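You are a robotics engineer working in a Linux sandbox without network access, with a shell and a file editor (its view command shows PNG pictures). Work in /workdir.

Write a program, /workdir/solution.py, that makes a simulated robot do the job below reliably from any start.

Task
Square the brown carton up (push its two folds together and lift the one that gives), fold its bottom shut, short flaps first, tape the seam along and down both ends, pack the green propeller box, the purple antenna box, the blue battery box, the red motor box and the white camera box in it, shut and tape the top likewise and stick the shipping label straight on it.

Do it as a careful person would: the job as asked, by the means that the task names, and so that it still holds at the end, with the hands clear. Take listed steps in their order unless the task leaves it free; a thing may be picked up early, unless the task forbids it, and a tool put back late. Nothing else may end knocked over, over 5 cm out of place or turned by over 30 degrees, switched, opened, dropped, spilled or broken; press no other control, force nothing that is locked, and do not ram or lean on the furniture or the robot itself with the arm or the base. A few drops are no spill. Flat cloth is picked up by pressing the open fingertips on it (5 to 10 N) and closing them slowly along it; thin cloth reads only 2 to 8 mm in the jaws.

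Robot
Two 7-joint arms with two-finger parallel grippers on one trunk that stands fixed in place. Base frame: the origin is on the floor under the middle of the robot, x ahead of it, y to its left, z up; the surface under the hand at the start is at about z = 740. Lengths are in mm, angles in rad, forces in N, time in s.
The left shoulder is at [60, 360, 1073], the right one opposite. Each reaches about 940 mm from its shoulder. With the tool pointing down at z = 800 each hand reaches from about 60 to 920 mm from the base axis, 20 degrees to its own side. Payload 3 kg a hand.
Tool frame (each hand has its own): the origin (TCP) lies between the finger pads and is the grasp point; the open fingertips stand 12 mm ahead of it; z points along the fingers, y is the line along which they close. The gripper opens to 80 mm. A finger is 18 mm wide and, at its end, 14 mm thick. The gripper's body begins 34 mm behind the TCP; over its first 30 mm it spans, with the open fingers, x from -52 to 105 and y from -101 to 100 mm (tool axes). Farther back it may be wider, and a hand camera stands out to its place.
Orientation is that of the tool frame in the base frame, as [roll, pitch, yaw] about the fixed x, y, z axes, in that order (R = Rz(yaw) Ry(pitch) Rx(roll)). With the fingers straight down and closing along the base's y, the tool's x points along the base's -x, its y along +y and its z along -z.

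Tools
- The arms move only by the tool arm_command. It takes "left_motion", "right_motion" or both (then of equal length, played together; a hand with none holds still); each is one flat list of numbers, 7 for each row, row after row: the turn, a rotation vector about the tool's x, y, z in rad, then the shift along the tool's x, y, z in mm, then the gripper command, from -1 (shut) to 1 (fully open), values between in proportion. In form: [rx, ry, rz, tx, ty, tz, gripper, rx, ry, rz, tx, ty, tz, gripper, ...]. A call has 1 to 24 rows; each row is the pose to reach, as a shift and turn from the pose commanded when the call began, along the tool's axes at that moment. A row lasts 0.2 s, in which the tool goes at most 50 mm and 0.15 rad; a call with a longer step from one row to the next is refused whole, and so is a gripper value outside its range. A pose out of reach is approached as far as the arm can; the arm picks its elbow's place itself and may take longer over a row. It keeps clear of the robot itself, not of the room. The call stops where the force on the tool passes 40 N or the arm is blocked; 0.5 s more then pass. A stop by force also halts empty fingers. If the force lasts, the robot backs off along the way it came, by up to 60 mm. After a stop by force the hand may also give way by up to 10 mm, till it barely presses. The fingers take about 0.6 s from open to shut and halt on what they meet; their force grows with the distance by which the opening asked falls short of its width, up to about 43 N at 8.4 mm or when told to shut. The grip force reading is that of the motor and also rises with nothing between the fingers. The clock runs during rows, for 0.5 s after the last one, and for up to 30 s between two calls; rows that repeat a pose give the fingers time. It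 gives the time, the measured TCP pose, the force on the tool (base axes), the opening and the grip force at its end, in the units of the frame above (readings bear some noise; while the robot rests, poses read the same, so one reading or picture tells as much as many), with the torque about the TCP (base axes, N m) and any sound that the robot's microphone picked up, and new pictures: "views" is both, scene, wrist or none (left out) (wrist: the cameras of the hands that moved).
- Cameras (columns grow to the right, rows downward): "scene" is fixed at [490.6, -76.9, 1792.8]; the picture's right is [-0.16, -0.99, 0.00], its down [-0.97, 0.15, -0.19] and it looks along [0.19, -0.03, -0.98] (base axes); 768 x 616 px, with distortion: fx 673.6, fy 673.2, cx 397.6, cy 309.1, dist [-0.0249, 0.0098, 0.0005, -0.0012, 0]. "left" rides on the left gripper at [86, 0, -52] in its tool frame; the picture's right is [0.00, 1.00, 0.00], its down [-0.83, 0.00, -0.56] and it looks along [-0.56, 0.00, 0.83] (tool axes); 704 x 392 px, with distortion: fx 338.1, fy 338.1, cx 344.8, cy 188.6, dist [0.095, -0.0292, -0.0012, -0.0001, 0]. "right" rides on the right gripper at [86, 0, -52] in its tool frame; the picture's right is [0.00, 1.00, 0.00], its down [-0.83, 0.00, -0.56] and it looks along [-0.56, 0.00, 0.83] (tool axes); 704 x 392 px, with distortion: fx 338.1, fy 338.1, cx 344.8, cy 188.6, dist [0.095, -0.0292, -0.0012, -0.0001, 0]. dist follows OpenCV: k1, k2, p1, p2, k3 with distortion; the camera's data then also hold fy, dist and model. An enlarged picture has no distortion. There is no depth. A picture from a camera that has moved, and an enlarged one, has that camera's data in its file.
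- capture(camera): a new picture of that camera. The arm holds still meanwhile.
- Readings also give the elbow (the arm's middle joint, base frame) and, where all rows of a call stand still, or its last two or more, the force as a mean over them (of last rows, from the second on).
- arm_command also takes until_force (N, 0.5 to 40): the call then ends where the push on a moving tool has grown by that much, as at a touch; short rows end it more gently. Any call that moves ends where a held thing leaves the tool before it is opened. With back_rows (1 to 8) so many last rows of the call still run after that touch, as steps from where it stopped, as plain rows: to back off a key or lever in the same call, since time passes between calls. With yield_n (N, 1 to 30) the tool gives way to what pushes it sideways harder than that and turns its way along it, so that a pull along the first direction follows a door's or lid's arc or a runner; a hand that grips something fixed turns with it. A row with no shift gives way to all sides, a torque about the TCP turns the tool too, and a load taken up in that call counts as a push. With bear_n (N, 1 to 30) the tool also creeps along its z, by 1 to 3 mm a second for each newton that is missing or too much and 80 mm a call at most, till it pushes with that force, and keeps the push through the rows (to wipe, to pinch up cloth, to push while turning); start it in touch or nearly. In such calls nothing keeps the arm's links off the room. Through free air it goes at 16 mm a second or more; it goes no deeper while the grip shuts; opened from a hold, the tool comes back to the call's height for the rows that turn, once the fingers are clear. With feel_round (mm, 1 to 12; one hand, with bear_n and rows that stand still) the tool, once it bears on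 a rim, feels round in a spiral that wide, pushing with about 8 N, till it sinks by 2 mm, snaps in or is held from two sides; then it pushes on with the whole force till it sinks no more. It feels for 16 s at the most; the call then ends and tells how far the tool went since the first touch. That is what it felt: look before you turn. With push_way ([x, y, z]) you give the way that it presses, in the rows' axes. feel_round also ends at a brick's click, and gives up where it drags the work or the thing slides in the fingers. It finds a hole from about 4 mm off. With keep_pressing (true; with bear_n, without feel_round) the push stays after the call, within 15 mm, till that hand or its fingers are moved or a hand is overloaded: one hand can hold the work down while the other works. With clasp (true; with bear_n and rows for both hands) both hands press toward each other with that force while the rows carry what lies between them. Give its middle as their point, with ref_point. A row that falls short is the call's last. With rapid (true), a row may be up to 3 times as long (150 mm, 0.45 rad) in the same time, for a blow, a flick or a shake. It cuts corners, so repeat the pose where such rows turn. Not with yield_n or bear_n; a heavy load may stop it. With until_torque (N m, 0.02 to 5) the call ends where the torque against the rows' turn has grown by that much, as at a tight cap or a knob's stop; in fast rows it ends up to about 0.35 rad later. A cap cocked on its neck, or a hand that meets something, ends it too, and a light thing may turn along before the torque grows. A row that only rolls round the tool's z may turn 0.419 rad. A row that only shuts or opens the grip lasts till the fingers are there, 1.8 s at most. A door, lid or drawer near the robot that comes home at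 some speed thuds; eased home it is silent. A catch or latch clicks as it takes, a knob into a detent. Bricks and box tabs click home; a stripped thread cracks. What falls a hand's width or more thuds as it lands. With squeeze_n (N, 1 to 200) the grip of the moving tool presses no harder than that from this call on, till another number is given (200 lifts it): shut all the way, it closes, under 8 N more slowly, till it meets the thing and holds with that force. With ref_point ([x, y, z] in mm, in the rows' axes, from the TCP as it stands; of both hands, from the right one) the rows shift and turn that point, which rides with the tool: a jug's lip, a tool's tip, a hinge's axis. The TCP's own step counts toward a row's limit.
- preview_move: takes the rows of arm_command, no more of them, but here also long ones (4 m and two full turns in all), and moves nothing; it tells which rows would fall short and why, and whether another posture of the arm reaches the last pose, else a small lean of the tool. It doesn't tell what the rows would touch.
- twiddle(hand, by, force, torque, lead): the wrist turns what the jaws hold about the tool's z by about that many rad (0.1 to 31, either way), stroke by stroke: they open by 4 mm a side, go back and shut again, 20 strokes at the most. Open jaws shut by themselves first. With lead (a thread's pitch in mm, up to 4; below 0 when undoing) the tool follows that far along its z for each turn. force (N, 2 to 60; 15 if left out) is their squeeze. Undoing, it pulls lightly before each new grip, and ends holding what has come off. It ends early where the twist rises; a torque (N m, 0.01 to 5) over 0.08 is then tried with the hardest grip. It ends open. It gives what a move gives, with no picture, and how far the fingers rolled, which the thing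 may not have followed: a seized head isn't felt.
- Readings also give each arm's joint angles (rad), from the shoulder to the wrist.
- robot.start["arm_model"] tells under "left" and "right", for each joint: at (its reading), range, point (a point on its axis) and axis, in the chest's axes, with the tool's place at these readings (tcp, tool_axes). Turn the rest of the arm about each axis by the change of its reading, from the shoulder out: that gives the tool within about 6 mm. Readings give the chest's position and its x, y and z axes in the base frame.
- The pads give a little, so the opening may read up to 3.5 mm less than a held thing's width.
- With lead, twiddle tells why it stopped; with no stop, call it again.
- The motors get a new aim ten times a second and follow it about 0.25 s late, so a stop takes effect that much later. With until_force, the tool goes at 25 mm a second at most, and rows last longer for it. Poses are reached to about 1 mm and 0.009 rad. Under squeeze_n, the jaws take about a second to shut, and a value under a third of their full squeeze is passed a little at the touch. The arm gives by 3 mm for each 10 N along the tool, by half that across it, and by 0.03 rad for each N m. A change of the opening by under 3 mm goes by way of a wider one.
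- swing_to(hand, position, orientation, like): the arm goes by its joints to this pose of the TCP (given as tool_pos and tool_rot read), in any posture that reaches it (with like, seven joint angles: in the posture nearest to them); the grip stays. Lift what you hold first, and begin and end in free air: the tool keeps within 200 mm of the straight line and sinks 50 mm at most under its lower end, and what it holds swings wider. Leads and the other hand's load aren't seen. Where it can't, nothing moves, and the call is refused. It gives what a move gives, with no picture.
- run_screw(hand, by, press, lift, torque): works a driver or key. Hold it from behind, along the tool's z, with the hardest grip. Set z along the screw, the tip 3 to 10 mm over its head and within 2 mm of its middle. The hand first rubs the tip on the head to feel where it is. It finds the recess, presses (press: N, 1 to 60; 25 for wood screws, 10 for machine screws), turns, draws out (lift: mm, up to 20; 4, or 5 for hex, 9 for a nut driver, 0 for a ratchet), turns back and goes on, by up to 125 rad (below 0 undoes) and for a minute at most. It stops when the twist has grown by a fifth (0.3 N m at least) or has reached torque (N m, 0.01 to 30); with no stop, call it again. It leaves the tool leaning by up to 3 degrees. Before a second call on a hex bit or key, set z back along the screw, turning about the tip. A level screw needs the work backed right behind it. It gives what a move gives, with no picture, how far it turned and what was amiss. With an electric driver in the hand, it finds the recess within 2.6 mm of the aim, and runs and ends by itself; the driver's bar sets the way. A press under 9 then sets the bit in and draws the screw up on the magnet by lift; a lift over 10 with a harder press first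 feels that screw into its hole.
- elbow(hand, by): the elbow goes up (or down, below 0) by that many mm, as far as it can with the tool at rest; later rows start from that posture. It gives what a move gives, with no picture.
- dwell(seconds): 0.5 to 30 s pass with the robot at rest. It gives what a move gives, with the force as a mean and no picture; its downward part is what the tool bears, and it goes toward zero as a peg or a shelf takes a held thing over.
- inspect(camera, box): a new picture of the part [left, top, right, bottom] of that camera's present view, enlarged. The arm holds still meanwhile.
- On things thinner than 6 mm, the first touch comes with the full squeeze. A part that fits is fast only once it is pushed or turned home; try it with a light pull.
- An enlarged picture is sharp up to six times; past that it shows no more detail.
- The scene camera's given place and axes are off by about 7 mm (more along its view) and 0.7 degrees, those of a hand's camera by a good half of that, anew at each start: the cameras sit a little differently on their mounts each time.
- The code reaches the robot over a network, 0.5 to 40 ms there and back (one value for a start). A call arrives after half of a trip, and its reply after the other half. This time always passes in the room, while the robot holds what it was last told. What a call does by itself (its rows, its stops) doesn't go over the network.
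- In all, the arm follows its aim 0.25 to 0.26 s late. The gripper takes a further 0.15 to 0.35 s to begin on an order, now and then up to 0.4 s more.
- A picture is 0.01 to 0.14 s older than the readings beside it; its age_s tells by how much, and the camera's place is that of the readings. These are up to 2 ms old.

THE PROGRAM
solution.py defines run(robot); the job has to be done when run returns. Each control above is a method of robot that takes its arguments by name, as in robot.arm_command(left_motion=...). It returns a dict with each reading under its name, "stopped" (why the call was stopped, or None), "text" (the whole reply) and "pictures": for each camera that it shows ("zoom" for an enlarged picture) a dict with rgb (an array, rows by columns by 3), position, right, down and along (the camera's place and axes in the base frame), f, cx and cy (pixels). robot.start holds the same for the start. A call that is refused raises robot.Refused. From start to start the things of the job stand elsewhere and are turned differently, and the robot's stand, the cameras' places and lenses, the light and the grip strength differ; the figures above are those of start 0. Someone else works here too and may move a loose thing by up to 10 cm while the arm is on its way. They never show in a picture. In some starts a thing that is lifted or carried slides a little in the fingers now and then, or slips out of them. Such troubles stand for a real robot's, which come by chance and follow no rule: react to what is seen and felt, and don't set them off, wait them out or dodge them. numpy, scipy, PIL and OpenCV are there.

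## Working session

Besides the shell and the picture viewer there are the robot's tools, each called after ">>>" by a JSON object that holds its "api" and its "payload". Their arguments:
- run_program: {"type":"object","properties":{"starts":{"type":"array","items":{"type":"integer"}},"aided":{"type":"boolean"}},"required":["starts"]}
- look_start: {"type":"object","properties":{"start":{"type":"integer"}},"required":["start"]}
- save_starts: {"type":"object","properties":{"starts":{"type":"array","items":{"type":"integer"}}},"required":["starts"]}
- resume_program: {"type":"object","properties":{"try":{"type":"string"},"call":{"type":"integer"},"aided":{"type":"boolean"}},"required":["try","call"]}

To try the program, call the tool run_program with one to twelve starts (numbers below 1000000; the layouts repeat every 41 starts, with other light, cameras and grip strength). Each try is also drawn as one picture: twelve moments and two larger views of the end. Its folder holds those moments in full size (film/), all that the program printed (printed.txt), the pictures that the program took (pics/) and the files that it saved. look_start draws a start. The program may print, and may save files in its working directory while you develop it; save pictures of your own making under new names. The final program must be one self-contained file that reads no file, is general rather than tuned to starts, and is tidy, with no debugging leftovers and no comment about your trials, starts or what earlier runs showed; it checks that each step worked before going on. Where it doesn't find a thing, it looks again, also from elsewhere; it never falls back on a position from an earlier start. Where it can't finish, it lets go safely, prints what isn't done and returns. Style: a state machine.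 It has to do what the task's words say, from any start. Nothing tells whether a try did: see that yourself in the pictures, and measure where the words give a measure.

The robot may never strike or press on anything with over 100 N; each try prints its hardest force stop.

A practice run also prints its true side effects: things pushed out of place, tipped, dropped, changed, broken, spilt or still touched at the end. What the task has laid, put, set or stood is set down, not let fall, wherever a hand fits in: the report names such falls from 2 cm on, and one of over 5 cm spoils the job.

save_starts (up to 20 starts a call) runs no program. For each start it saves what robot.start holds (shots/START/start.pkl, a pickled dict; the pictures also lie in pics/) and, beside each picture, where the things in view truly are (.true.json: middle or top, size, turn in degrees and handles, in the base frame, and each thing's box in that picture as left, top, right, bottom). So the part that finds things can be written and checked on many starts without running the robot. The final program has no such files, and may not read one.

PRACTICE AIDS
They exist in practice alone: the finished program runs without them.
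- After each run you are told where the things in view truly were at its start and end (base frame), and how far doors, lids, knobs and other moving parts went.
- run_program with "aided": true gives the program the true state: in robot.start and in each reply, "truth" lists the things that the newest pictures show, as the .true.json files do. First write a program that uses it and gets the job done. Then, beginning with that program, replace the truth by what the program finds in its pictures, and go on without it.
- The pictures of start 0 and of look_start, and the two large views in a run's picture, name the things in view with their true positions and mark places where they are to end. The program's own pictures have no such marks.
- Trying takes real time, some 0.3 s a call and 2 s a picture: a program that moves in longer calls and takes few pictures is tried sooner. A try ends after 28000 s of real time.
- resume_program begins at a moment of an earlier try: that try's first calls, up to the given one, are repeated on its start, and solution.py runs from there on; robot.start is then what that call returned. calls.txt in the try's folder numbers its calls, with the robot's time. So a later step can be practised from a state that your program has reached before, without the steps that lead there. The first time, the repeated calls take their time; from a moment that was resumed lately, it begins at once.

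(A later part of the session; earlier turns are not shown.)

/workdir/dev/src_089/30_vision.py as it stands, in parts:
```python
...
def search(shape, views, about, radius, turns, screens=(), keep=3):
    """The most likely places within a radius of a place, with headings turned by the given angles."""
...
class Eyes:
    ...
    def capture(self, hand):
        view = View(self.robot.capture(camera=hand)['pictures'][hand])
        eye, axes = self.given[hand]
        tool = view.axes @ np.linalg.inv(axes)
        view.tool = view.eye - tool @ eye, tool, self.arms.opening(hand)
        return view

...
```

View /tmp/a.png

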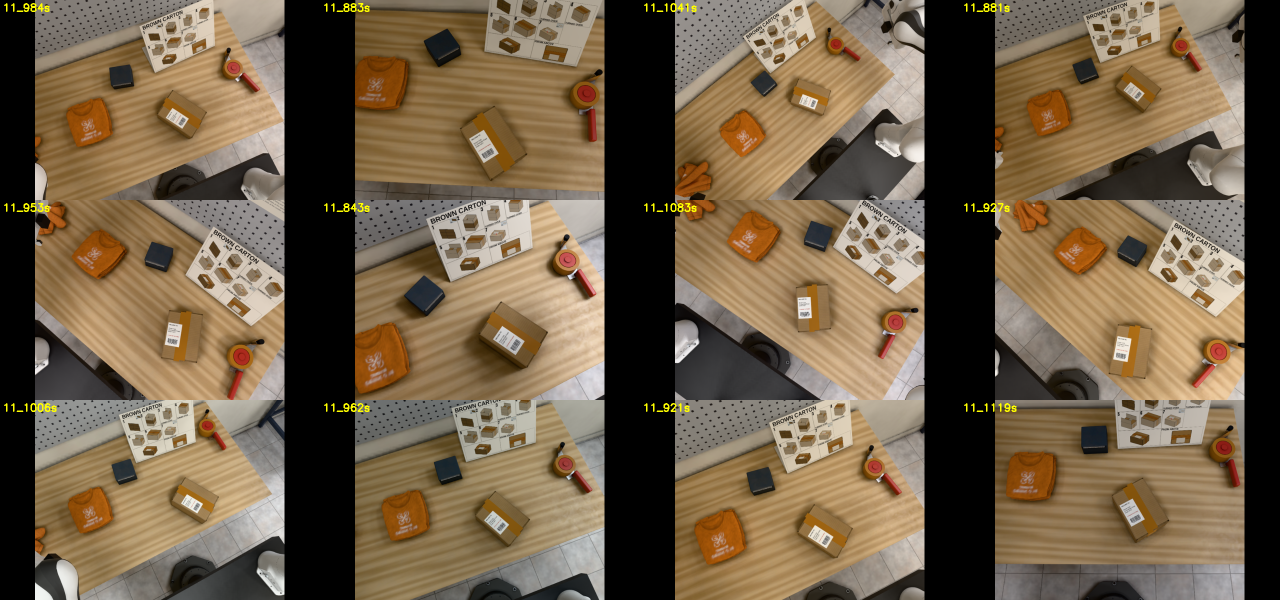

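```bash
cd /workdir; grep -h "blocked" runs/0[78]*/printed.txt | cut -c1-140; grep -a -h "blocked (" runs/0*/log.txt | cut -c1-420 | tail -6; cat src/50_arms.py; awk '{printf "%s:%s%s ", $1, int($2), substr($4,1,1)}' runs/089_start316/calls.txt | cut -c 900-4600
```

```text
take_gun: stopped in row 20 (right hand): the arm was blocked (forearm on the other arm); the commanded pose is now the measured one
take_gun: stopped in row 5 (left hand): the arm was blocked (hand on something outside); the commanded pose is now the measured one
take_gun: stopped in row 3 (left hand): the arm was blocked (hand on something outside); the commanded pose is now the measured one
take_gun: stopped in row 1 (left hand): the arm was blocked (hand on something outside); the commanded pose is now the measured one
take_gun: stopped in row 2 (left hand): the arm was blocked (hand on something outside); the commanded pose is now the measured one
take_gun: stopped in row 1 (left hand): the arm was blocked (hand on something outside); the commanded pose is now the measured one
take_gun: stopped in row 5 (left hand): the arm was blocked (hand on something outside); the commanded pose is now the measured one
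take_gun: stopped in row 3 (left hand): the arm was blocked (hand on something outside); the commanded pose is now the measured one
take_gun: stopped in row 2 (left hand): the arm was blocked (hand on something outside); the commanded pose is now the measured one
take_gun: stopped in row 3 (left hand): the arm was blocked (hand on something outside); the commanded pose is now the measured one
take_gun: stopped in row 2 (left hand): the arm was blocked (hand on something outside); the commanded pose is now the measured one
take_gun: stopped in row 3 (left hand): the arm was blocked (hand on something outside); the commanded pose is now the measured one
take_gun: stopped in row 3 (left hand): the arm was blocked (hand on something outside); the commanded pose is now the measured one
take_gun: stopped in row 1 (left hand): the arm was blocked (hand on something outside); the commanded pose is now the measured one
while letting go: stopped in row 1 (left hand): the arm was blocked (arm near the other arm); the commanded pose is now the measured one
while letting go: stopped in row 1 (left hand): the arm was blocked (arm near the other arm); the commanded pose is now the measured one
fetch_gun: stopped in row 13 (right hand): the arm was blocked (forearm on something outside); the commanded pose is now the measured one
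fetch_gun: stopped in row 18 (right hand): the arm was blocked (forearm on something outside); the commanded pose is now the measured one
take_gun: stopped in row 3 (right hand): the arm was blocked (upper arm on the other arm); the commanded pose is now the measured one
404 t772  let_go:1842>unload:1832>rise:1277 | R [528.9, -440.0, 803.5] F[0.1, -0.3, -4.3] o21.6 q[-0.44, 0.37, 0.28, 2.63, 0.2, -0.18, -0.4] STOP stopped in row 1 (left hand): the arm was blocked (arm near the other arm); the commanded pose is now the meas
406 t774  let_go:1842>travel:1304>rise:1277 | R [528.9, -440.0, 803.5] F[0.2, 0.6, -4.0] o21.6 q[-0.44, 0.37, 0.28, 2.63, 0.2, -0.18, -0.4] STOP stopped in row 1 (left hand): the arm was blocked (arm near the other arm); the commanded pose is now the meas
252 t482  fetch_gun:2230>make:1856>press_and_slide:1845>bear:1272 | R [781.8, -232.1, 814.2] F[1.1, 0.0, 1.0] o3.3 q[0.27, 0.8, -0.1, 1.71, -0.01, 0.27, 0.24] TEXT the right forearm leant on something, up to 46 N // hardest press of base, trunk or arm so far: 45 N STOP stopped in row 13 (right hand): the arm was blocked (forearm on something outside); the commanded pose is now 
TROUBLE fetch_gun Trouble('stopped in row 13 (right hand): the arm was blocked (forearm on something outside); the commanded pose is now the measured one')
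268 t512  fetch_gun:2230>make:1856>press_and_slide:1845>bear:1272 | R [743.1, -229.5, 814.7] F[1.1, 0.7, 0.4] o3.2 q[0.3, 0.71, -0.11, 1.88, 0.0, 0.18, 0.22] TEXT the right forearm leant on something, up to 45 N // hardest press of base, trunk or arm so far: 45 N STOP stopped in row 18 (right hand): the arm was blocked (forearm on something outside); the commanded pose is now 
TROUBLE fetch_gun Trouble('stopped in row 18 (right hand): the arm was blocked (forearm on something outside); the commanded pose is now the measured one')

# ---------------------------------------------------------------- arms

REST = {hand: Pose(np.array([500, -50 + 530 * SIDE[hand], HIGH]), downward(-60 * SIDE[hand]), 80) for hand in HANDS}


class Trouble(Exception):
    """A step did not go as it should."""


class OutOfReach(Trouble):
    """An arm could not follow its path."""


class Arms:
    """Moves the hands along poses given in the base frame."""

    def __init__(self, robot):
        self.robot, self.reply = robot, robot.start
        self.aim = {hand: self.pose(hand) for hand in HANDS}
        self.lost_at = []           # where a hand was when a thing that has not been found since left it

    def pose(self, hand):
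        axes = Rotation.from_euler('xyz', self.reply[hand + '_tool_rot']).as_matrix()
        return Pose(np.array(self.reply[hand + '_tool_pos'], float), axes, self.opening(hand))

    def opening(self, hand):
        return self.reply[hand + '_opening']

    def force(self, hand):
        return np.array(self.reply.get(hand + '_mean force', self.reply[hand + '_contact_force']))

    def _resume_from_reading(self, hand):
        self.aim[hand] = self.pose(hand).opened(self.aim[hand].opening)

    def _rows(self, paths, step, turn):
        """Cut the paths into rows. Paths with equally many poses keep in step."""
        legs = {}
        for hand, path in paths.items():
            legs[hand], last = [], self.aim[hand]
            for pose in path:
                pose = pose.opened(last.opening) if pose.opening is None else pose
                angle = np.degrees(Rotation.from_matrix(last.axes.T @ pose.axes).magnitude())
                count = max(np.linalg.norm(pose.point - last.point) / step, angle / turn, 1)
                legs[hand].append((last, pose, math.ceil(count)))
                last = pose
        in_step = len({len(path) for path in paths.values()}) == 1
        rows = {hand: [] for hand in paths}
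        for hand in paths:
            for k, (last, pose, count) in enumerate(legs[hand]):
                count = max(other[k][2] for other in legs.values()) if in_step else count
                rows[hand] += [last.toward(pose, share) for share in np.arange(1, count + 1) / count]
        length = max((len(r) for r in rows.values()), default=0)
        return {hand: r + r[-1:] * (length - len(r)) for hand, r in rows.items()}, length

    def move(self, paths, step=48, turn=8.4, loaded=False, **options):
        """Follow a path of poses with each given hand. Tells whether a force that was asked for ended it.

        In free air the move also makes up for the arm's present error; a loaded move keeps the arm's tension.
        """
        if not loaded:
            for hand in paths:
                self._resume_from_reading(hand)
        rows, length = self._rows(paths, step, turn)
        for first in range(0, length, 24):
            motions = {}
            for hand in paths:
                start, numbers = self.aim[hand], []
                for row in rows[hand][first:first + 24]:
                    numbers += [*Rotation.from_matrix(start.axes.T @ row.axes).as_rotvec(),
                                *(row.point - start.point) @ start.axes, np.clip(row.opening / 40 - 1, -1, 1)]
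                    self.aim[hand] = row
                motions[hand + '_motion'] = [float(n) for n in numbers]
            self.reply = self.robot.arm_command(**motions, **options)
            stopped = self.reply['stopped']
            shorts = {hand: np.linalg.norm(self.pose(hand).point - self.aim[hand].point) for hand in paths}
            gave_way = stopped or 'bear_n' in options
            for hand, short in shorts.items():
                if gave_way or short > (7 if f'{hand} hand out of reach' in self.reply['text'] else 25):
                    self._resume_from_reading(hand)
            if max(shorts.values()) > 25 and not gave_way:
                raise OutOfReach(f'the {max(shorts, key=shorts.get)} hand fell {max(shorts.values()):.0f} mm short')
            if stopped and 'as was asked' in stopped:
                return True
            if stopped and 'left the tool' in stopped:
                self.lost_at = [self.pose(hand).point for hand in HANDS if f'{hand} hand' in stopped]
            if stopped:
                raise Trouble(stopped)
        return False

    def go(self, hand, *path, **options):
        return self.move({hand: path}, **options)

    def both(self, path_of, place, **options):
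        """Move both hands along the paths that a function gives for each, in a place's frame."""
        return self.move({hand: [pose.within(place) for pose in path_of(hand)] for hand in HANDS}, **options)

    def touch(self, hand, pose, force, **options):
        return self.go(hand, pose, until_force=force, step=3, loaded=True, **options)

    def bear(self, hand, path, way, force, **options):
        """Follow a path while pressing along a way with a force."""
        push_way = [float(n) for n in way @ self.pose(hand).axes]
        self.go(hand, *path, bear_n=force, push_way=push_way, **options)

    def grip(self, hand, opening, **options):
        """Work the fingers where the hand is. Gives the opening that they reach."""
        self.go(hand, *[self.aim[hand].opened(opening)] * 3, loaded=True, **options)
        return self.opening(hand)

    def rise(self, hands, height):
        """Lift hands to a height. If an arm cannot follow, they are set more upright on the way."""
        def paths(tilt):
            poses = {hand: self.pose(hand).opened(None) for hand in hands}
            return {hand: [drawn_in(hand, pose.righted(tilt).raised(height))] for hand, pose in poses.items()
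                    if pose.point[2] < height - 15}

        try:
            self.move(paths(0))
        except OutOfReach:
            self.move(paths(35))

    def joints(self, hand):
        return np.array(self.reply[hand + '_joint angles'])

    def _turning_path(self, hand, pose):
        """A straight path to a pose, along which the wrist's joints turn evenly."""
        start, first, last = self.pose(hand), self.joints(hand), easy_posture(hand, pose)[0]
        forearms = [Rotation.from_matrix(p.axes) * wrist_turn(hand, q).inv() for p, q in ((start, first), (pose, last))]
        sway = (forearms[0].inv() * forearms[1]).as_rotvec()
        path = []
        for share in np.arange(1, 6) / 5:
            turn = forearms[0] * Rotation.from_rotvec(sway * share) * wrist_turn(hand, first + (last - first) * share)
            path.append(Pose(start.point + (pose.point - start.point) * share, turn.as_matrix(), pose.opening))
        return path

    def _awkward(self, hand, wound):
        """Whether the arm is in a posture from which it may not follow: shoulder wound up or wrist turned over."""
        joints, easy = self.joints(hand), easy_posture(hand, self.pose(hand))[0]
        return abs(joints[2]) > wound or joints[5] < -.2 and abs(joints[4] - easy[4]) > 1.2

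    def travel(self, poses, height=HIGH):
        """Bring hands to poses by way of a safe height. An arm that fares badly starts anew from the easy posture."""
        stuck = []
        for last_try in (False, True):
            self.rise(poses, height)
            for hand in poses:
                if hand in stuck or self._awkward(hand, 1.7):
                    self.swing(hand)
            try:
                self.move({hand: self._turning_path(hand, drawn_in(hand, pose.raised(height))) + [pose]
                           for hand, pose in poses.items()})
            except OutOfReach:
                if last_try:
                    raise
            stuck = [hand for hand, pose in poses.items()
                     if self._awkward(hand, 2.3) or np.linalg.norm(self.pose(hand).point - pose.point) > 25]
            if not stuck:
                break
        for hand in poses:
            self._raise_elbow(hand)

    def _raise_elbow(self, hand):
        """An elbow that has sunk inward would be in the other arm's way."""
        inward = SIDE[hand] * unit(np.cross(self.pose(hand).back(207).point - SHOULDERS[hand], Z))
        if self.joints(hand)[1] > .3 and (self.reply[hand + '_elbow'] - SHOULDERS[hand]) @ inward > 60:
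            self.reply = self.robot.elbow(hand=hand, by=150)

    def swing(self, hand):
        """Go by the joints into the easy posture, well out on the hand's own side, if there is a way."""
        for shift in ((0, 0, 50), (120, -100 * SIDE[hand], 120)):
            aside = REST[hand].shifted(shift)
            try:
                self.reply = self.robot.swing_to(
                    hand=hand, position=[float(n) for n in aside.point],
                    orientation=[float(n) for n in Rotation.from_matrix(aside.axes).as_euler('xyz')],
                    like=[float(n) for n in easy_posture(hand, aside)[0]])
            except self.robot.Refused:
                continue
            self._resume_from_reading(hand)
            if self.reply['stopped']:
                raise Trouble(self.reply['stopped'])
            return
:216a 121:217a 122:218a 123:220a 124:225a 125:226a 126:228a 127:231a 128:231c 129:231c 130:238a 131:239a 132:240a 133:241a 134:245a 135:247a 136:248a 137:250a 138:250c 139:251a 140:255a 141:256a 142:257a 143:260a 144:263a 145:265a 146:266a 147:271a 148:271c 149:276a 150:277a 151:279a 152:280a 153:284a 154:288a 155:289a 156:291a 157:292a 158:293a 159:294a 160:295a 161:297a 162:298a 163:299a 164:302a 165:304a 166:305a 167:306a 168:308a 169:310a 170:311a 171:316a 172:317a 173:318a 174:321a 175:324a 176:326a 177:329a 178:333a 179:334a 180:335a 181:336a 182:338a 183:339a 184:340a 185:342a 186:343a 187:348a 188:349a 189:355a 190:357a 191:358a 192:360a 193:362a 194:363a 195:366a 196:368a 197:374a 198:376a 199:376c 200:376c 201:377a 202:381a 203:383e 204:384a 205:384a 206:386a 207:392a 208:395a 209:396a 210:397a 211:399a 212:400a 213:402a 214:402c 215:402c 216:404a 217:409a 218:411a 219:412a 220:413a 221:419a 222:421a 223:423a 224:427s 225:429a 226:429c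 227:429c 228:435a 229:437a 230:437c 231:437c 232:438a 233:441a 234:441c 235:444a 236:444a 237:446a 238:448a 239:450a 240:451a 241:453a 242:453a 243:454a 244:459a 245:461a 246:464a 247:469a 248:469c 249:469c 250:471a 251:474a 252:474c 253:476a 254:477a 255:479a 256:480a 257:481a 258:483a 259:486a 260:486c 261:486c 262:488a 263:493a 264:495a 265:497a 266:498a 267:500a 268:500c 269:500c 270:501a 271:506a 272:509a 273:509c 274:511a 275:512a 276:513a 277:515a 278:516a 279:518a 280:523a 281:525a 282:525c 283:525c 284:527a 285:532a 286:533a 287:535a 288:536a 289:539a 290:539c 291:539c 292:540a 293:544a 294:544c 295:547a 296:548a 297:550a 298:551a 299:552a 300:554a 301:557a 302:557c 303:557c 304:558a 305:563a 306:565a 307:567a 308:568a 309:570a 310:570c 311:570c 312:571a 313:576a 314:577a 315:577c 316:580a 317:580a 318:582a 319:583a 320:585a 321:586a 322:591a 323:591c 324:591c 325:593a 326:598a 327:599a 328:601a 329:602a 330:604a 331:604c 332:604c 333:605a 334:610a 335:610c 336:612a 337:613a 338:615a 339:617a 340:618a 341:620a 342:622a 343:622c 344:623c 345:624a 346:630a 347:631a 348:633a 349:634a 350:640a 351:641a 352:641c 353:641c 354:642a 355:647a 356:649a 357:650a 358:655a 359:657a 360:658a 361:660a 362:660c 363:660c 364:666a 365:667a 366:668a 367:671a 368:672a 369:674a 370:675a 371:677a 372:685a 373:687a 374:688a 375:693a 376:694a 377:695a 378:697a 379:705a 380:707a 381:708a 382:710a 383:710c 384:711a 385:715a 386:717a 387:718a 388:721a 389:723a 390:725a 391:726a 392:731a 393:731c 394:736a 395:737a 396:738a 397:740a 398:744a 399:745a 400:750s 401:752a 402:755a 403:755c 404:755c 405:758a 406:759c 407:763a 408:763c 409:767a 410:767c 411:767c 412:773a 413:775a 414:776a 415:777a 416:780a 417:782a 418:783a 419:785a 420:785c 421:786a 422:790a 423:791a 424:792a 425:795a 426:797a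 427:799a 428:800a 429:804a 430:804c 431:809a 432:810a 433:812a 434:814a 435:818a 436:821a 437:823a 438:824a 439:825a 440:826a 441:827a 442:829a 443:830a 444:831a 445:834a 446:836a 447:837a 448:838a 449:840a 450:841a 451:843a 452:849a 453:849a 454:851a 455:854a 456:857a 457:859a 458:861a 459:863a 460:867a 461:868a 462:869a 463:870a 464:872a 465:873a 466:874a 467:876a 468:877a 469:882a 470:883a 471:890a 472:891a 473:892a 474:894a 475:896a 476:897a 477:899a 478:900a 479:905a 480:908a 481:908c 482:908c 483:909a 484:912a 485:913a 486:917a 487:918a 488:921s 489:925a 490:925c 491:926a 492:927a 493:929a 494:930a 495:935a 496:935c 497:936a 498:941a 499:943e 500:943c 501:943c 502:944a 503:948a 504:951a 505:951a 506:953a 507:956a 508:959a 509:960a 510:961a 511:965a 512:965c 513:965c 514:966a 515:970a 516:971a 517:973a 518:974a 519:977a 520:977a 521:980a 522:980a 523:983a 524:984a 525:986a 526:988a 527:992a 528:992c 529:992c 530:993a 531:9
```

```bash
cd /workdir; cat > solution.py <<'EOF'
def run(robot):
    s=robot.start
    for h in ('left','right'): print(h,s[h+'_tool_pos'],s[h+'_joint angles'],s[h+'_elbow'])
    print([l for l in s['text'].split('\n') if not l.startswith(('left_','right_','chest','time'))])
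    robot.capture(camera='scene')
EOF
python - <<'EOF'
import re,glob,numpy as np
# joint angles of both arms at the gun's grasp in the logged runs
for lg in sorted(glob.glob('/workdir/runs/08[137]*/log.txt')):
    L=open(lg).read().split('\n'); ql=None; out=[]
    for l in L:
        m=re.search(r'\| L \[.*?q(\[.*?\])',l)
        if m: ql=eval(m[1])
        if 'take_gun' in l and 'take_hold' in l:
            qr=eval(re.search(r'\| R \[.*?q(\[.*?\])',l)[1]); out.append('L%s R%s'%(ql[:3],qr[:3]))
    print(lg.split('/')[-2][9:],int(lg.split('/')[-2][9:])%41,out[0].replace(' ',''),out[-1].replace(' ',''))
EOF
```

```text
208 3 L[0.71,0.75,0.38]R[-0.78,0.56,0.44] L[0.76,0.86,0.34]R[-0.24,0.52,0.0]
212 7 L[0.62,0.58,0.36]R[-0.16,0.99,-0.17] L[0.59,0.74,0.41]R[-0.12,1.0,-0.22]
213 8 L[-1.44,-0.93,2.19]R[-0.49,0.92,0.19] L[0.81,0.87,0.33]R[-0.18,0.93,-0.15]
218 13 L[-1.4,-0.82,2.14]R[-0.01,0.75,-0.12] L[0.83,0.68,0.12]R[-0.1,0.74,-0.04]
220 15 L[0.56,0.61,0.46]R[-0.28,0.67,-0.02] L[0.74,0.75,0.28]R[-0.29,0.68,-0.02]
223 18 L[0.62,0.55,0.38]R[-0.34,0.6,0.06] L[0.98,0.65,-0.06]R[-0.37,0.6,0.09]
226 21 L[0.61,0.68,0.47]R[-0.17,0.58,-0.08] L[0.62,0.81,0.42]R[-0.54,0.58,0.27]
230 25 L[-1.37,-0.71,2.12]R[-0.5,0.58,0.37] L[0.5,0.62,0.42]R[-0.32,0.56,0.33]
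238 33 L[-1.45,-0.97,2.17]R[-0.34,0.81,0.06] L[-1.57,-1.02,2.37]R[-0.27,0.81,-0.0]
240 35 L[-1.43,-1.01,2.05]R[-0.79,0.56,0.48] L[0.6,0.79,0.47]R[-0.44,0.51,0.26]
243 38 L[0.87,0.61,0.11]R[-0.21,0.76,-0.03] L[0.67,0.76,0.38]R[-0.12,0.76,-0.1]
245 40 L[0.25,0.53,0.7]R[-0.42,0.68,0.26] L[0.52,0.61,0.41]R[-0.12,0.65,0.08]
246 0 L[0.57,0.5,0.39]R[-0.21,0.68,-0.06] L[-1.44,-0.88,2.24]R[-0.05,0.7,-0.22]
247 1 L[0.63,0.7,0.45]R[-0.31,0.77,-0.02] L[0.57,0.87,0.56]R[-0.28,0.78,-0.05]
252 6 L[0.64,0.7,0.44]R[-0.49,0.73,0.01] L[0.77,0.81,0.29]R[-0.35,0.71,-0.08]
256 10 L[0.56,0.46,0.4]R[-0.22,0.66,-0.01] L[0.59,0.6,0.34]R[-0.02,0.68,-0.2]
258 12 L[0.58,0.61,0.44]R[-0.16,0.78,-0.18] L[0.71,0.73,0.3]R[-0.1,0.79,-0.26]
263 17 L[0.64,0.63,0.38]R[-0.11,0.89,-0.14] L[0.59,0.79,0.47]R[0.01,0.91,-0.27]
268 22 L[0.36,0.5,0.58]R[-0.2,0.67,0.01] L[0.43,0.62,0.5]R[-0.08,0.76,-0.11]
269 23 L[-1.46,-0.82,2.17]R[-0.3,0.56,0.01] L[1.28,0.72,-0.42]R[-0.43,0.56,0.14]
272 26 L[0.58,0.77,0.56]R[-0.12,0.94,-0.22] L[0.79,0.84,0.29]R[-0.21,0.92,-0.12]
273 27 L[0.58,0.48,0.36]R[-0.22,0.59,0.05] L[0.63,0.58,0.27]R[-0.23,0.59,0.05]
274 28 L[-1.31,-0.76,2.08]R[-0.08,0.74,-0.14] L[0.63,0.6,0.3]R[-0.21,0.72,-0.01]
276 30 L[0.5,0.62,0.52]R[-0.26,0.76,-0.03] L[0.5,0.77,0.55]R[-0.08,0.77,-0.2]
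251 5 L[0.35,0.46,0.56]R[-0.12,0.7,-0.02] L[0.65,0.56,0.21]R[0.07,0.7,-0.16]
255 9 L[0.56,0.6,0.46]R[-0.15,0.71,-0.19] L[-1.5,-0.97,2.26]R[-0.2,0.7,-0.14]
260 14 L[0.72,0.53,0.21]R[-0.25,0.86,-0.06] L[0.7,0.69,0.27]R[-0.32,0.85,0.02]
262 16 L[0.29,0.59,0.73]R[-0.28,0.61,-0.04] L[0.61,0.66,0.38]R[-0.27,0.61,-0.04]
265 19 L[0.67,0.71,0.4]R[-0.29,0.62,0.05] L[1.0,0.77,-0.0]R[-0.16,0.62,-0.07]
266 20 L[0.48,0.65,0.58]R[0.05,0.82,-0.26] L[-1.5,-0.97,2.25]R[-0.11,0.79,-0.09]
277 31 L[-1.35,-0.69,2.17]R[-0.26,0.66,0.03] L[0.59,0.62,0.39]R[-0.16,0.66,-0.05]
278 32 L[0.56,0.61,0.44]R[-0.12,0.91,-0.2] L[0.6,0.72,0.4]R[-0.22,0.9,-0.09]
280 34 L[0.69,0.7,0.4]R[-0.18,0.85,-0.2] L[0.77,0.86,0.34]R[-0.41,0.84,0.04]
282 36 L[0.84,0.72,0.24]R[-0.23,0.71,-0.28] L[-1.58,-1.02,2.37]R[-0.41,0.69,-0.1]
283 37 L[0.65,0.7,0.42]R[-0.15,0.56,-0.08] L[0.65,0.83,0.43]R[0.16,0.6,-0.39]
285 39 L[0.6,0.66,0.41]R[-0.35,0.59,0.1] L[0.53,0.84,0.54]R[-0.35,0.59,0.1]
```

>>> {"api": "resume_program", "payload": {"try": "089_start316", "call": 393}}

```text
start 316: the program ran to its end; ended at 731 s after 1 calls; force stops 0; side effects: order back top is still touched; order front top is still touched; picture: runs/090_start316/film.png
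truly, at the start (base frame, mm): brown carton middle [676.0, -130.0, 742.0], turned -112.0 degrees; green propeller box middle [680.0, 115.0, 752.0], turned 106.0 degrees; brown carton inside top [634.0, -113.0, 818.0], turned -112.0 degrees; purple antenna box middle [701.0, 188.0, 753.0], turned -104.0 degrees; blue battery box middle [560.0, 65.0, 756.0], turned 62.0 degrees; red motor box middle [682.0, 35.0, 757.0], turned 131.0 degrees; white camera box middle [555.0, 158.0, 756.0], turned -100.0 degrees; shipping label middle [872.0, 139.0, 815.0], turned -97.0 degrees; brown carton back bottom flap middle [538.0, -236.0, 751.0], turned to 0.0 degrees (shut 90.0, open 0.0); brown carton back wall middle [620.0, -269.0, 751.0], turned to 178.0 degrees (shut 90.0, open 0.0); folded orange t-shirt middle [785.0, 403.0, 792.0], turned -90.0 degrees; brown carton back top flap middle [703.0, -302.0, 751.0], turned to 0.0 degrees (shut 90.0, open 0.0); folded orange t-shirt middle [785.0, 398.0, 771.0], turned -89.0 degrees; brown carton front bottom flap middle [593.0, -97.0, 742.0], turned to 0.0 degrees (shut 90.0, open 0.0); brown carton left bottom flap middle [608.0, -70.0, 748.0], turned to 0.0 degrees (shut 90.0, open 0.0); brown carton left wall middle [687.0, -102.0, 748.0], turned to 2.0 degrees (shut 90.0, open 0.0)
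truly, at the end (base frame, mm): brown carton middle [515.0, -79.0, 792.0], turned 30.0 degrees; green propeller box middle [571.0, -169.0, 759.0], turned 120.0 degrees; purple antenna box middle [555.0, -118.0, 759.0], turned 123.0 degrees; blue battery box middle [550.0, -115.0, 788.0], turned 122.0 degrees; red motor box middle [590.0, -153.0, 788.0], turned -61.0 degrees; white camera box middle [544.0, -180.0, 787.0], turned -151.0 degrees; shipping label middle [872.0, 139.0, 815.0], turned -97.0 degrees; brown carton left top flap middle [495.0, -176.0, 839.0], turned to 89.7 degrees (shut 90.0, open 0.0); brown carton left wall middle [463.0, -197.0, 792.0], turned to 87.4 degrees (shut 90.0, open 0.0); brown carton front top flap middle [534.0, -112.0, 843.0], turned to 90.0 degrees (shut 90.0, open 0.0); brown carton back top flap middle [577.0, -176.0, 843.0], turned to 89.5 degrees (shut 90.0, open 0.0); brown carton left bottom flap middle [495.0, -176.0, 745.0], turned to 89.7 degrees (shut 90.0, open 0.0); brown carton back wall middle [596.0, -209.0, 792.0], turned to 92.6 degrees (shut 90.0, open 0.0); brown carton front bottom flap middle [534.0, -112.0, 742.0], turned to 90.0 degrees (shut 90.0, open 0.0); brown carton right top flap middle [616.0, -111.0, 839.0], turned to 89.7 degrees (shut 90.0, open 0.0); red tape gun middle [927.0, -491.0, 769.0], turned -2.0 degrees
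truly, parts that move: brown carton back bottom flap turns from 90 (shut) to 0 (open) degrees: 0 at the start, -0.2 to 90.4 on the way, 90 at the end; brown carton back wall turns from 90 (shut) to 0 (open) degrees: 178 at the start, 76.1 to 178 on the way, 92.6 at the end; brown carton back top flap turns from 90 (shut) to 0 (open) degrees: 0 at the start, -83.3 to 90.4 on the way, 89.5 at the end; brown carton front bottom flap turns from 90 (shut) to 0 (open) degrees: 0 at the start, 0 to 90.4 on the way, 90 at the end; brown carton left bottom flap turns from 90 (shut) to 0 (open) degrees: 0 at the start, 0 to 172 on the way, 89.7 at the end; brown carton left wall turns from 90 (shut) to 0 (open) degrees: 2 at the start, 2 to 103.9 on the way, 87.4 at the end; brown carton left top flap turns from 90 (shut) to 0 (open) degrees: 0 at the start, 0 to 91.3 on the way, 89.7 at the end; brown carton front top flap turns from 90 (shut) to 0 (open) degrees: 0 at the start, -88.2 to 90.3 on the way, 90 at the end
left [483.3, -187.7, 858.0] [-1.62, -0.843, 2.436, 1.62, 0.49, 0.866, 1.192] [129.7, 83.9, 1238.5]
right [885.4, -569.0, 886.0] [0.082, 1.26, -0.778, 0.827, 0.949, 0.991, -0.545] [381.5, -394.5, 1114.0]
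['taken']
```

>>> {"api": "resume_program", "payload": {"try": "089_start316", "call": 394}}

```text
start 316: the program ran to its end; ended at 737 s after 1 calls; force stops 0; side effects: order back top is still touched; order front top is still touched; picture: runs/091_start316/film.png
truly, at the start (base frame, mm): brown carton middle [676.0, -130.0, 742.0], turned -112.0 degrees; green propeller box middle [680.0, 115.0, 752.0], turned 106.0 degrees; brown carton inside top [634.0, -113.0, 818.0], turned -112.0 degrees; purple antenna box middle [701.0, 188.0, 753.0], turned -104.0 degrees; blue battery box middle [560.0, 65.0, 756.0], turned 62.0 degrees; red motor box middle [682.0, 35.0, 757.0], turned 131.0 degrees; white camera box middle [555.0, 158.0, 756.0], turned -100.0 degrees; shipping label middle [872.0, 139.0, 815.0], turned -97.0 degrees; brown carton back bottom flap middle [538.0, -236.0, 751.0], turned to 0.0 degrees (shut 90.0, open 0.0); brown carton back wall middle [620.0, -269.0, 751.0], turned to 178.0 degrees (shut 90.0, open 0.0); folded orange t-shirt middle [785.0, 403.0, 792.0], turned -90.0 degrees; brown carton back top flap middle [703.0, -302.0, 751.0], turned to 0.0 degrees (shut 90.0, open 0.0); folded orange t-shirt middle [785.0, 398.0, 771.0], turned -89.0 degrees; brown carton front bottom flap middle [593.0, -97.0, 742.0], turned to 0.0 degrees (shut 90.0, open 0.0); brown carton left bottom flap middle [608.0, -70.0, 748.0], turned to 0.0 degrees (shut 90.0, open 0.0); brown carton left wall middle [687.0, -102.0, 748.0], turned to 2.0 degrees (shut 90.0, open 0.0)
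truly, at the end (base frame, mm): brown carton middle [515.0, -78.0, 792.0], turned 29.0 degrees; shipping label middle [872.0, 139.0, 815.0], turned -97.0 degrees; brown carton left top flap middle [495.0, -175.0, 839.0], turned to 89.6 degrees (shut 90.0, open 0.0); brown carton left wall middle [463.0, -196.0, 792.0], turned to 87.4 degrees (shut 90.0, open 0.0); red tape gun middle [927.0, -491.0, 769.0], turned -2.0 degrees; brown carton front top flap middle [534.0, -111.0, 845.0], turned to 87.4 degrees (shut 90.0, open 0.0); brown carton back top flap middle [577.0, -175.0, 845.0], turned to 86.6 degrees (shut 90.0, open 0.0); brown carton back wall middle [596.0, -208.0, 792.0], turned to 92.6 degrees (shut 90.0, open 0.0); brown carton right top flap middle [616.0, -110.0, 839.0], turned to 89.6 degrees (shut 90.0, open 0.0); brown carton right wall middle [648.0, -90.0, 792.0], turned to 87.4 degrees (shut 90.0, open 0.0); carton leaflet middle [1028.0, -173.0, 873.0], turned -95.0 degrees
truly, parts that move: brown carton back bottom flap turns from 90 (shut) to 0 (open) degrees: 0 at the start, 0 to 0 on the way, 0 at the end; brown carton back wall turns from 90 (shut) to 0 (open) degrees: 178 at the start, 92.6 to 178 on the way, 92.6 at the end; brown carton back top flap turns from 90 (shut) to 0 (open) degrees: 0 at the start, 0 to 89.5 on the way, 86.6 at the end; brown carton front bottom flap turns from 90 (shut) to 0 (open) degrees: 0 at the start, 0 to 0 on the way, 0 at the end; brown carton left bottom flap turns from 90 (shut) to 0 (open) degrees: 0 at the start, 0 to 0 on the way, 0 at the end; brown carton left wall turns from 90 (shut) to 0 (open) degrees: 2 at the start, 2 to 87.4 on the way, 87.4 at the end; brown carton left top flap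 turns from 90 (shut) to 0 (open) degrees: 89.7 at the start, 89.6 to 89.7 on the way, 89.6 at the end; brown carton front top flap turns from 90 (shut) to 0 (open) degrees: 90 at the start, 87.4 to 90 on the way, 87.4 at the end
left [483.2, -186.8, 859.8] [-1.616, -0.84, 2.431, 1.623, 0.492, 0.869, 1.19] [127.9, 84.6, 1237.0]
right [876.3, -513.0, 809.1] [0.115, 1.206, -0.515, 1.04, 0.754, 0.71, -0.492] [384.0, -362.8, 1119.6]
["right joints allow a turn about the tool's z of: [0.0, -3.665]", 'the right upper arm leant on something, up to 46 N', 'hardest press of base, trunk or arm so far: 45 N', 'stops so far: 1', 'stopped in row 3 (right hand): the arm was blocked (upper arm on the other arm); the commanded pose is now the measured one']
```

```bash
cd /workdir && cp dev/solution_089.py solution.py && wc -l solution.py && python dev/build.py final && cmp solution.py dev/solution_089.py && echo same; ls runs | tail -5
```

```text
2541 solution.py
2541 lines
same
089_start500001
089_start77777
089_start900900
090_start316
091_start316
```

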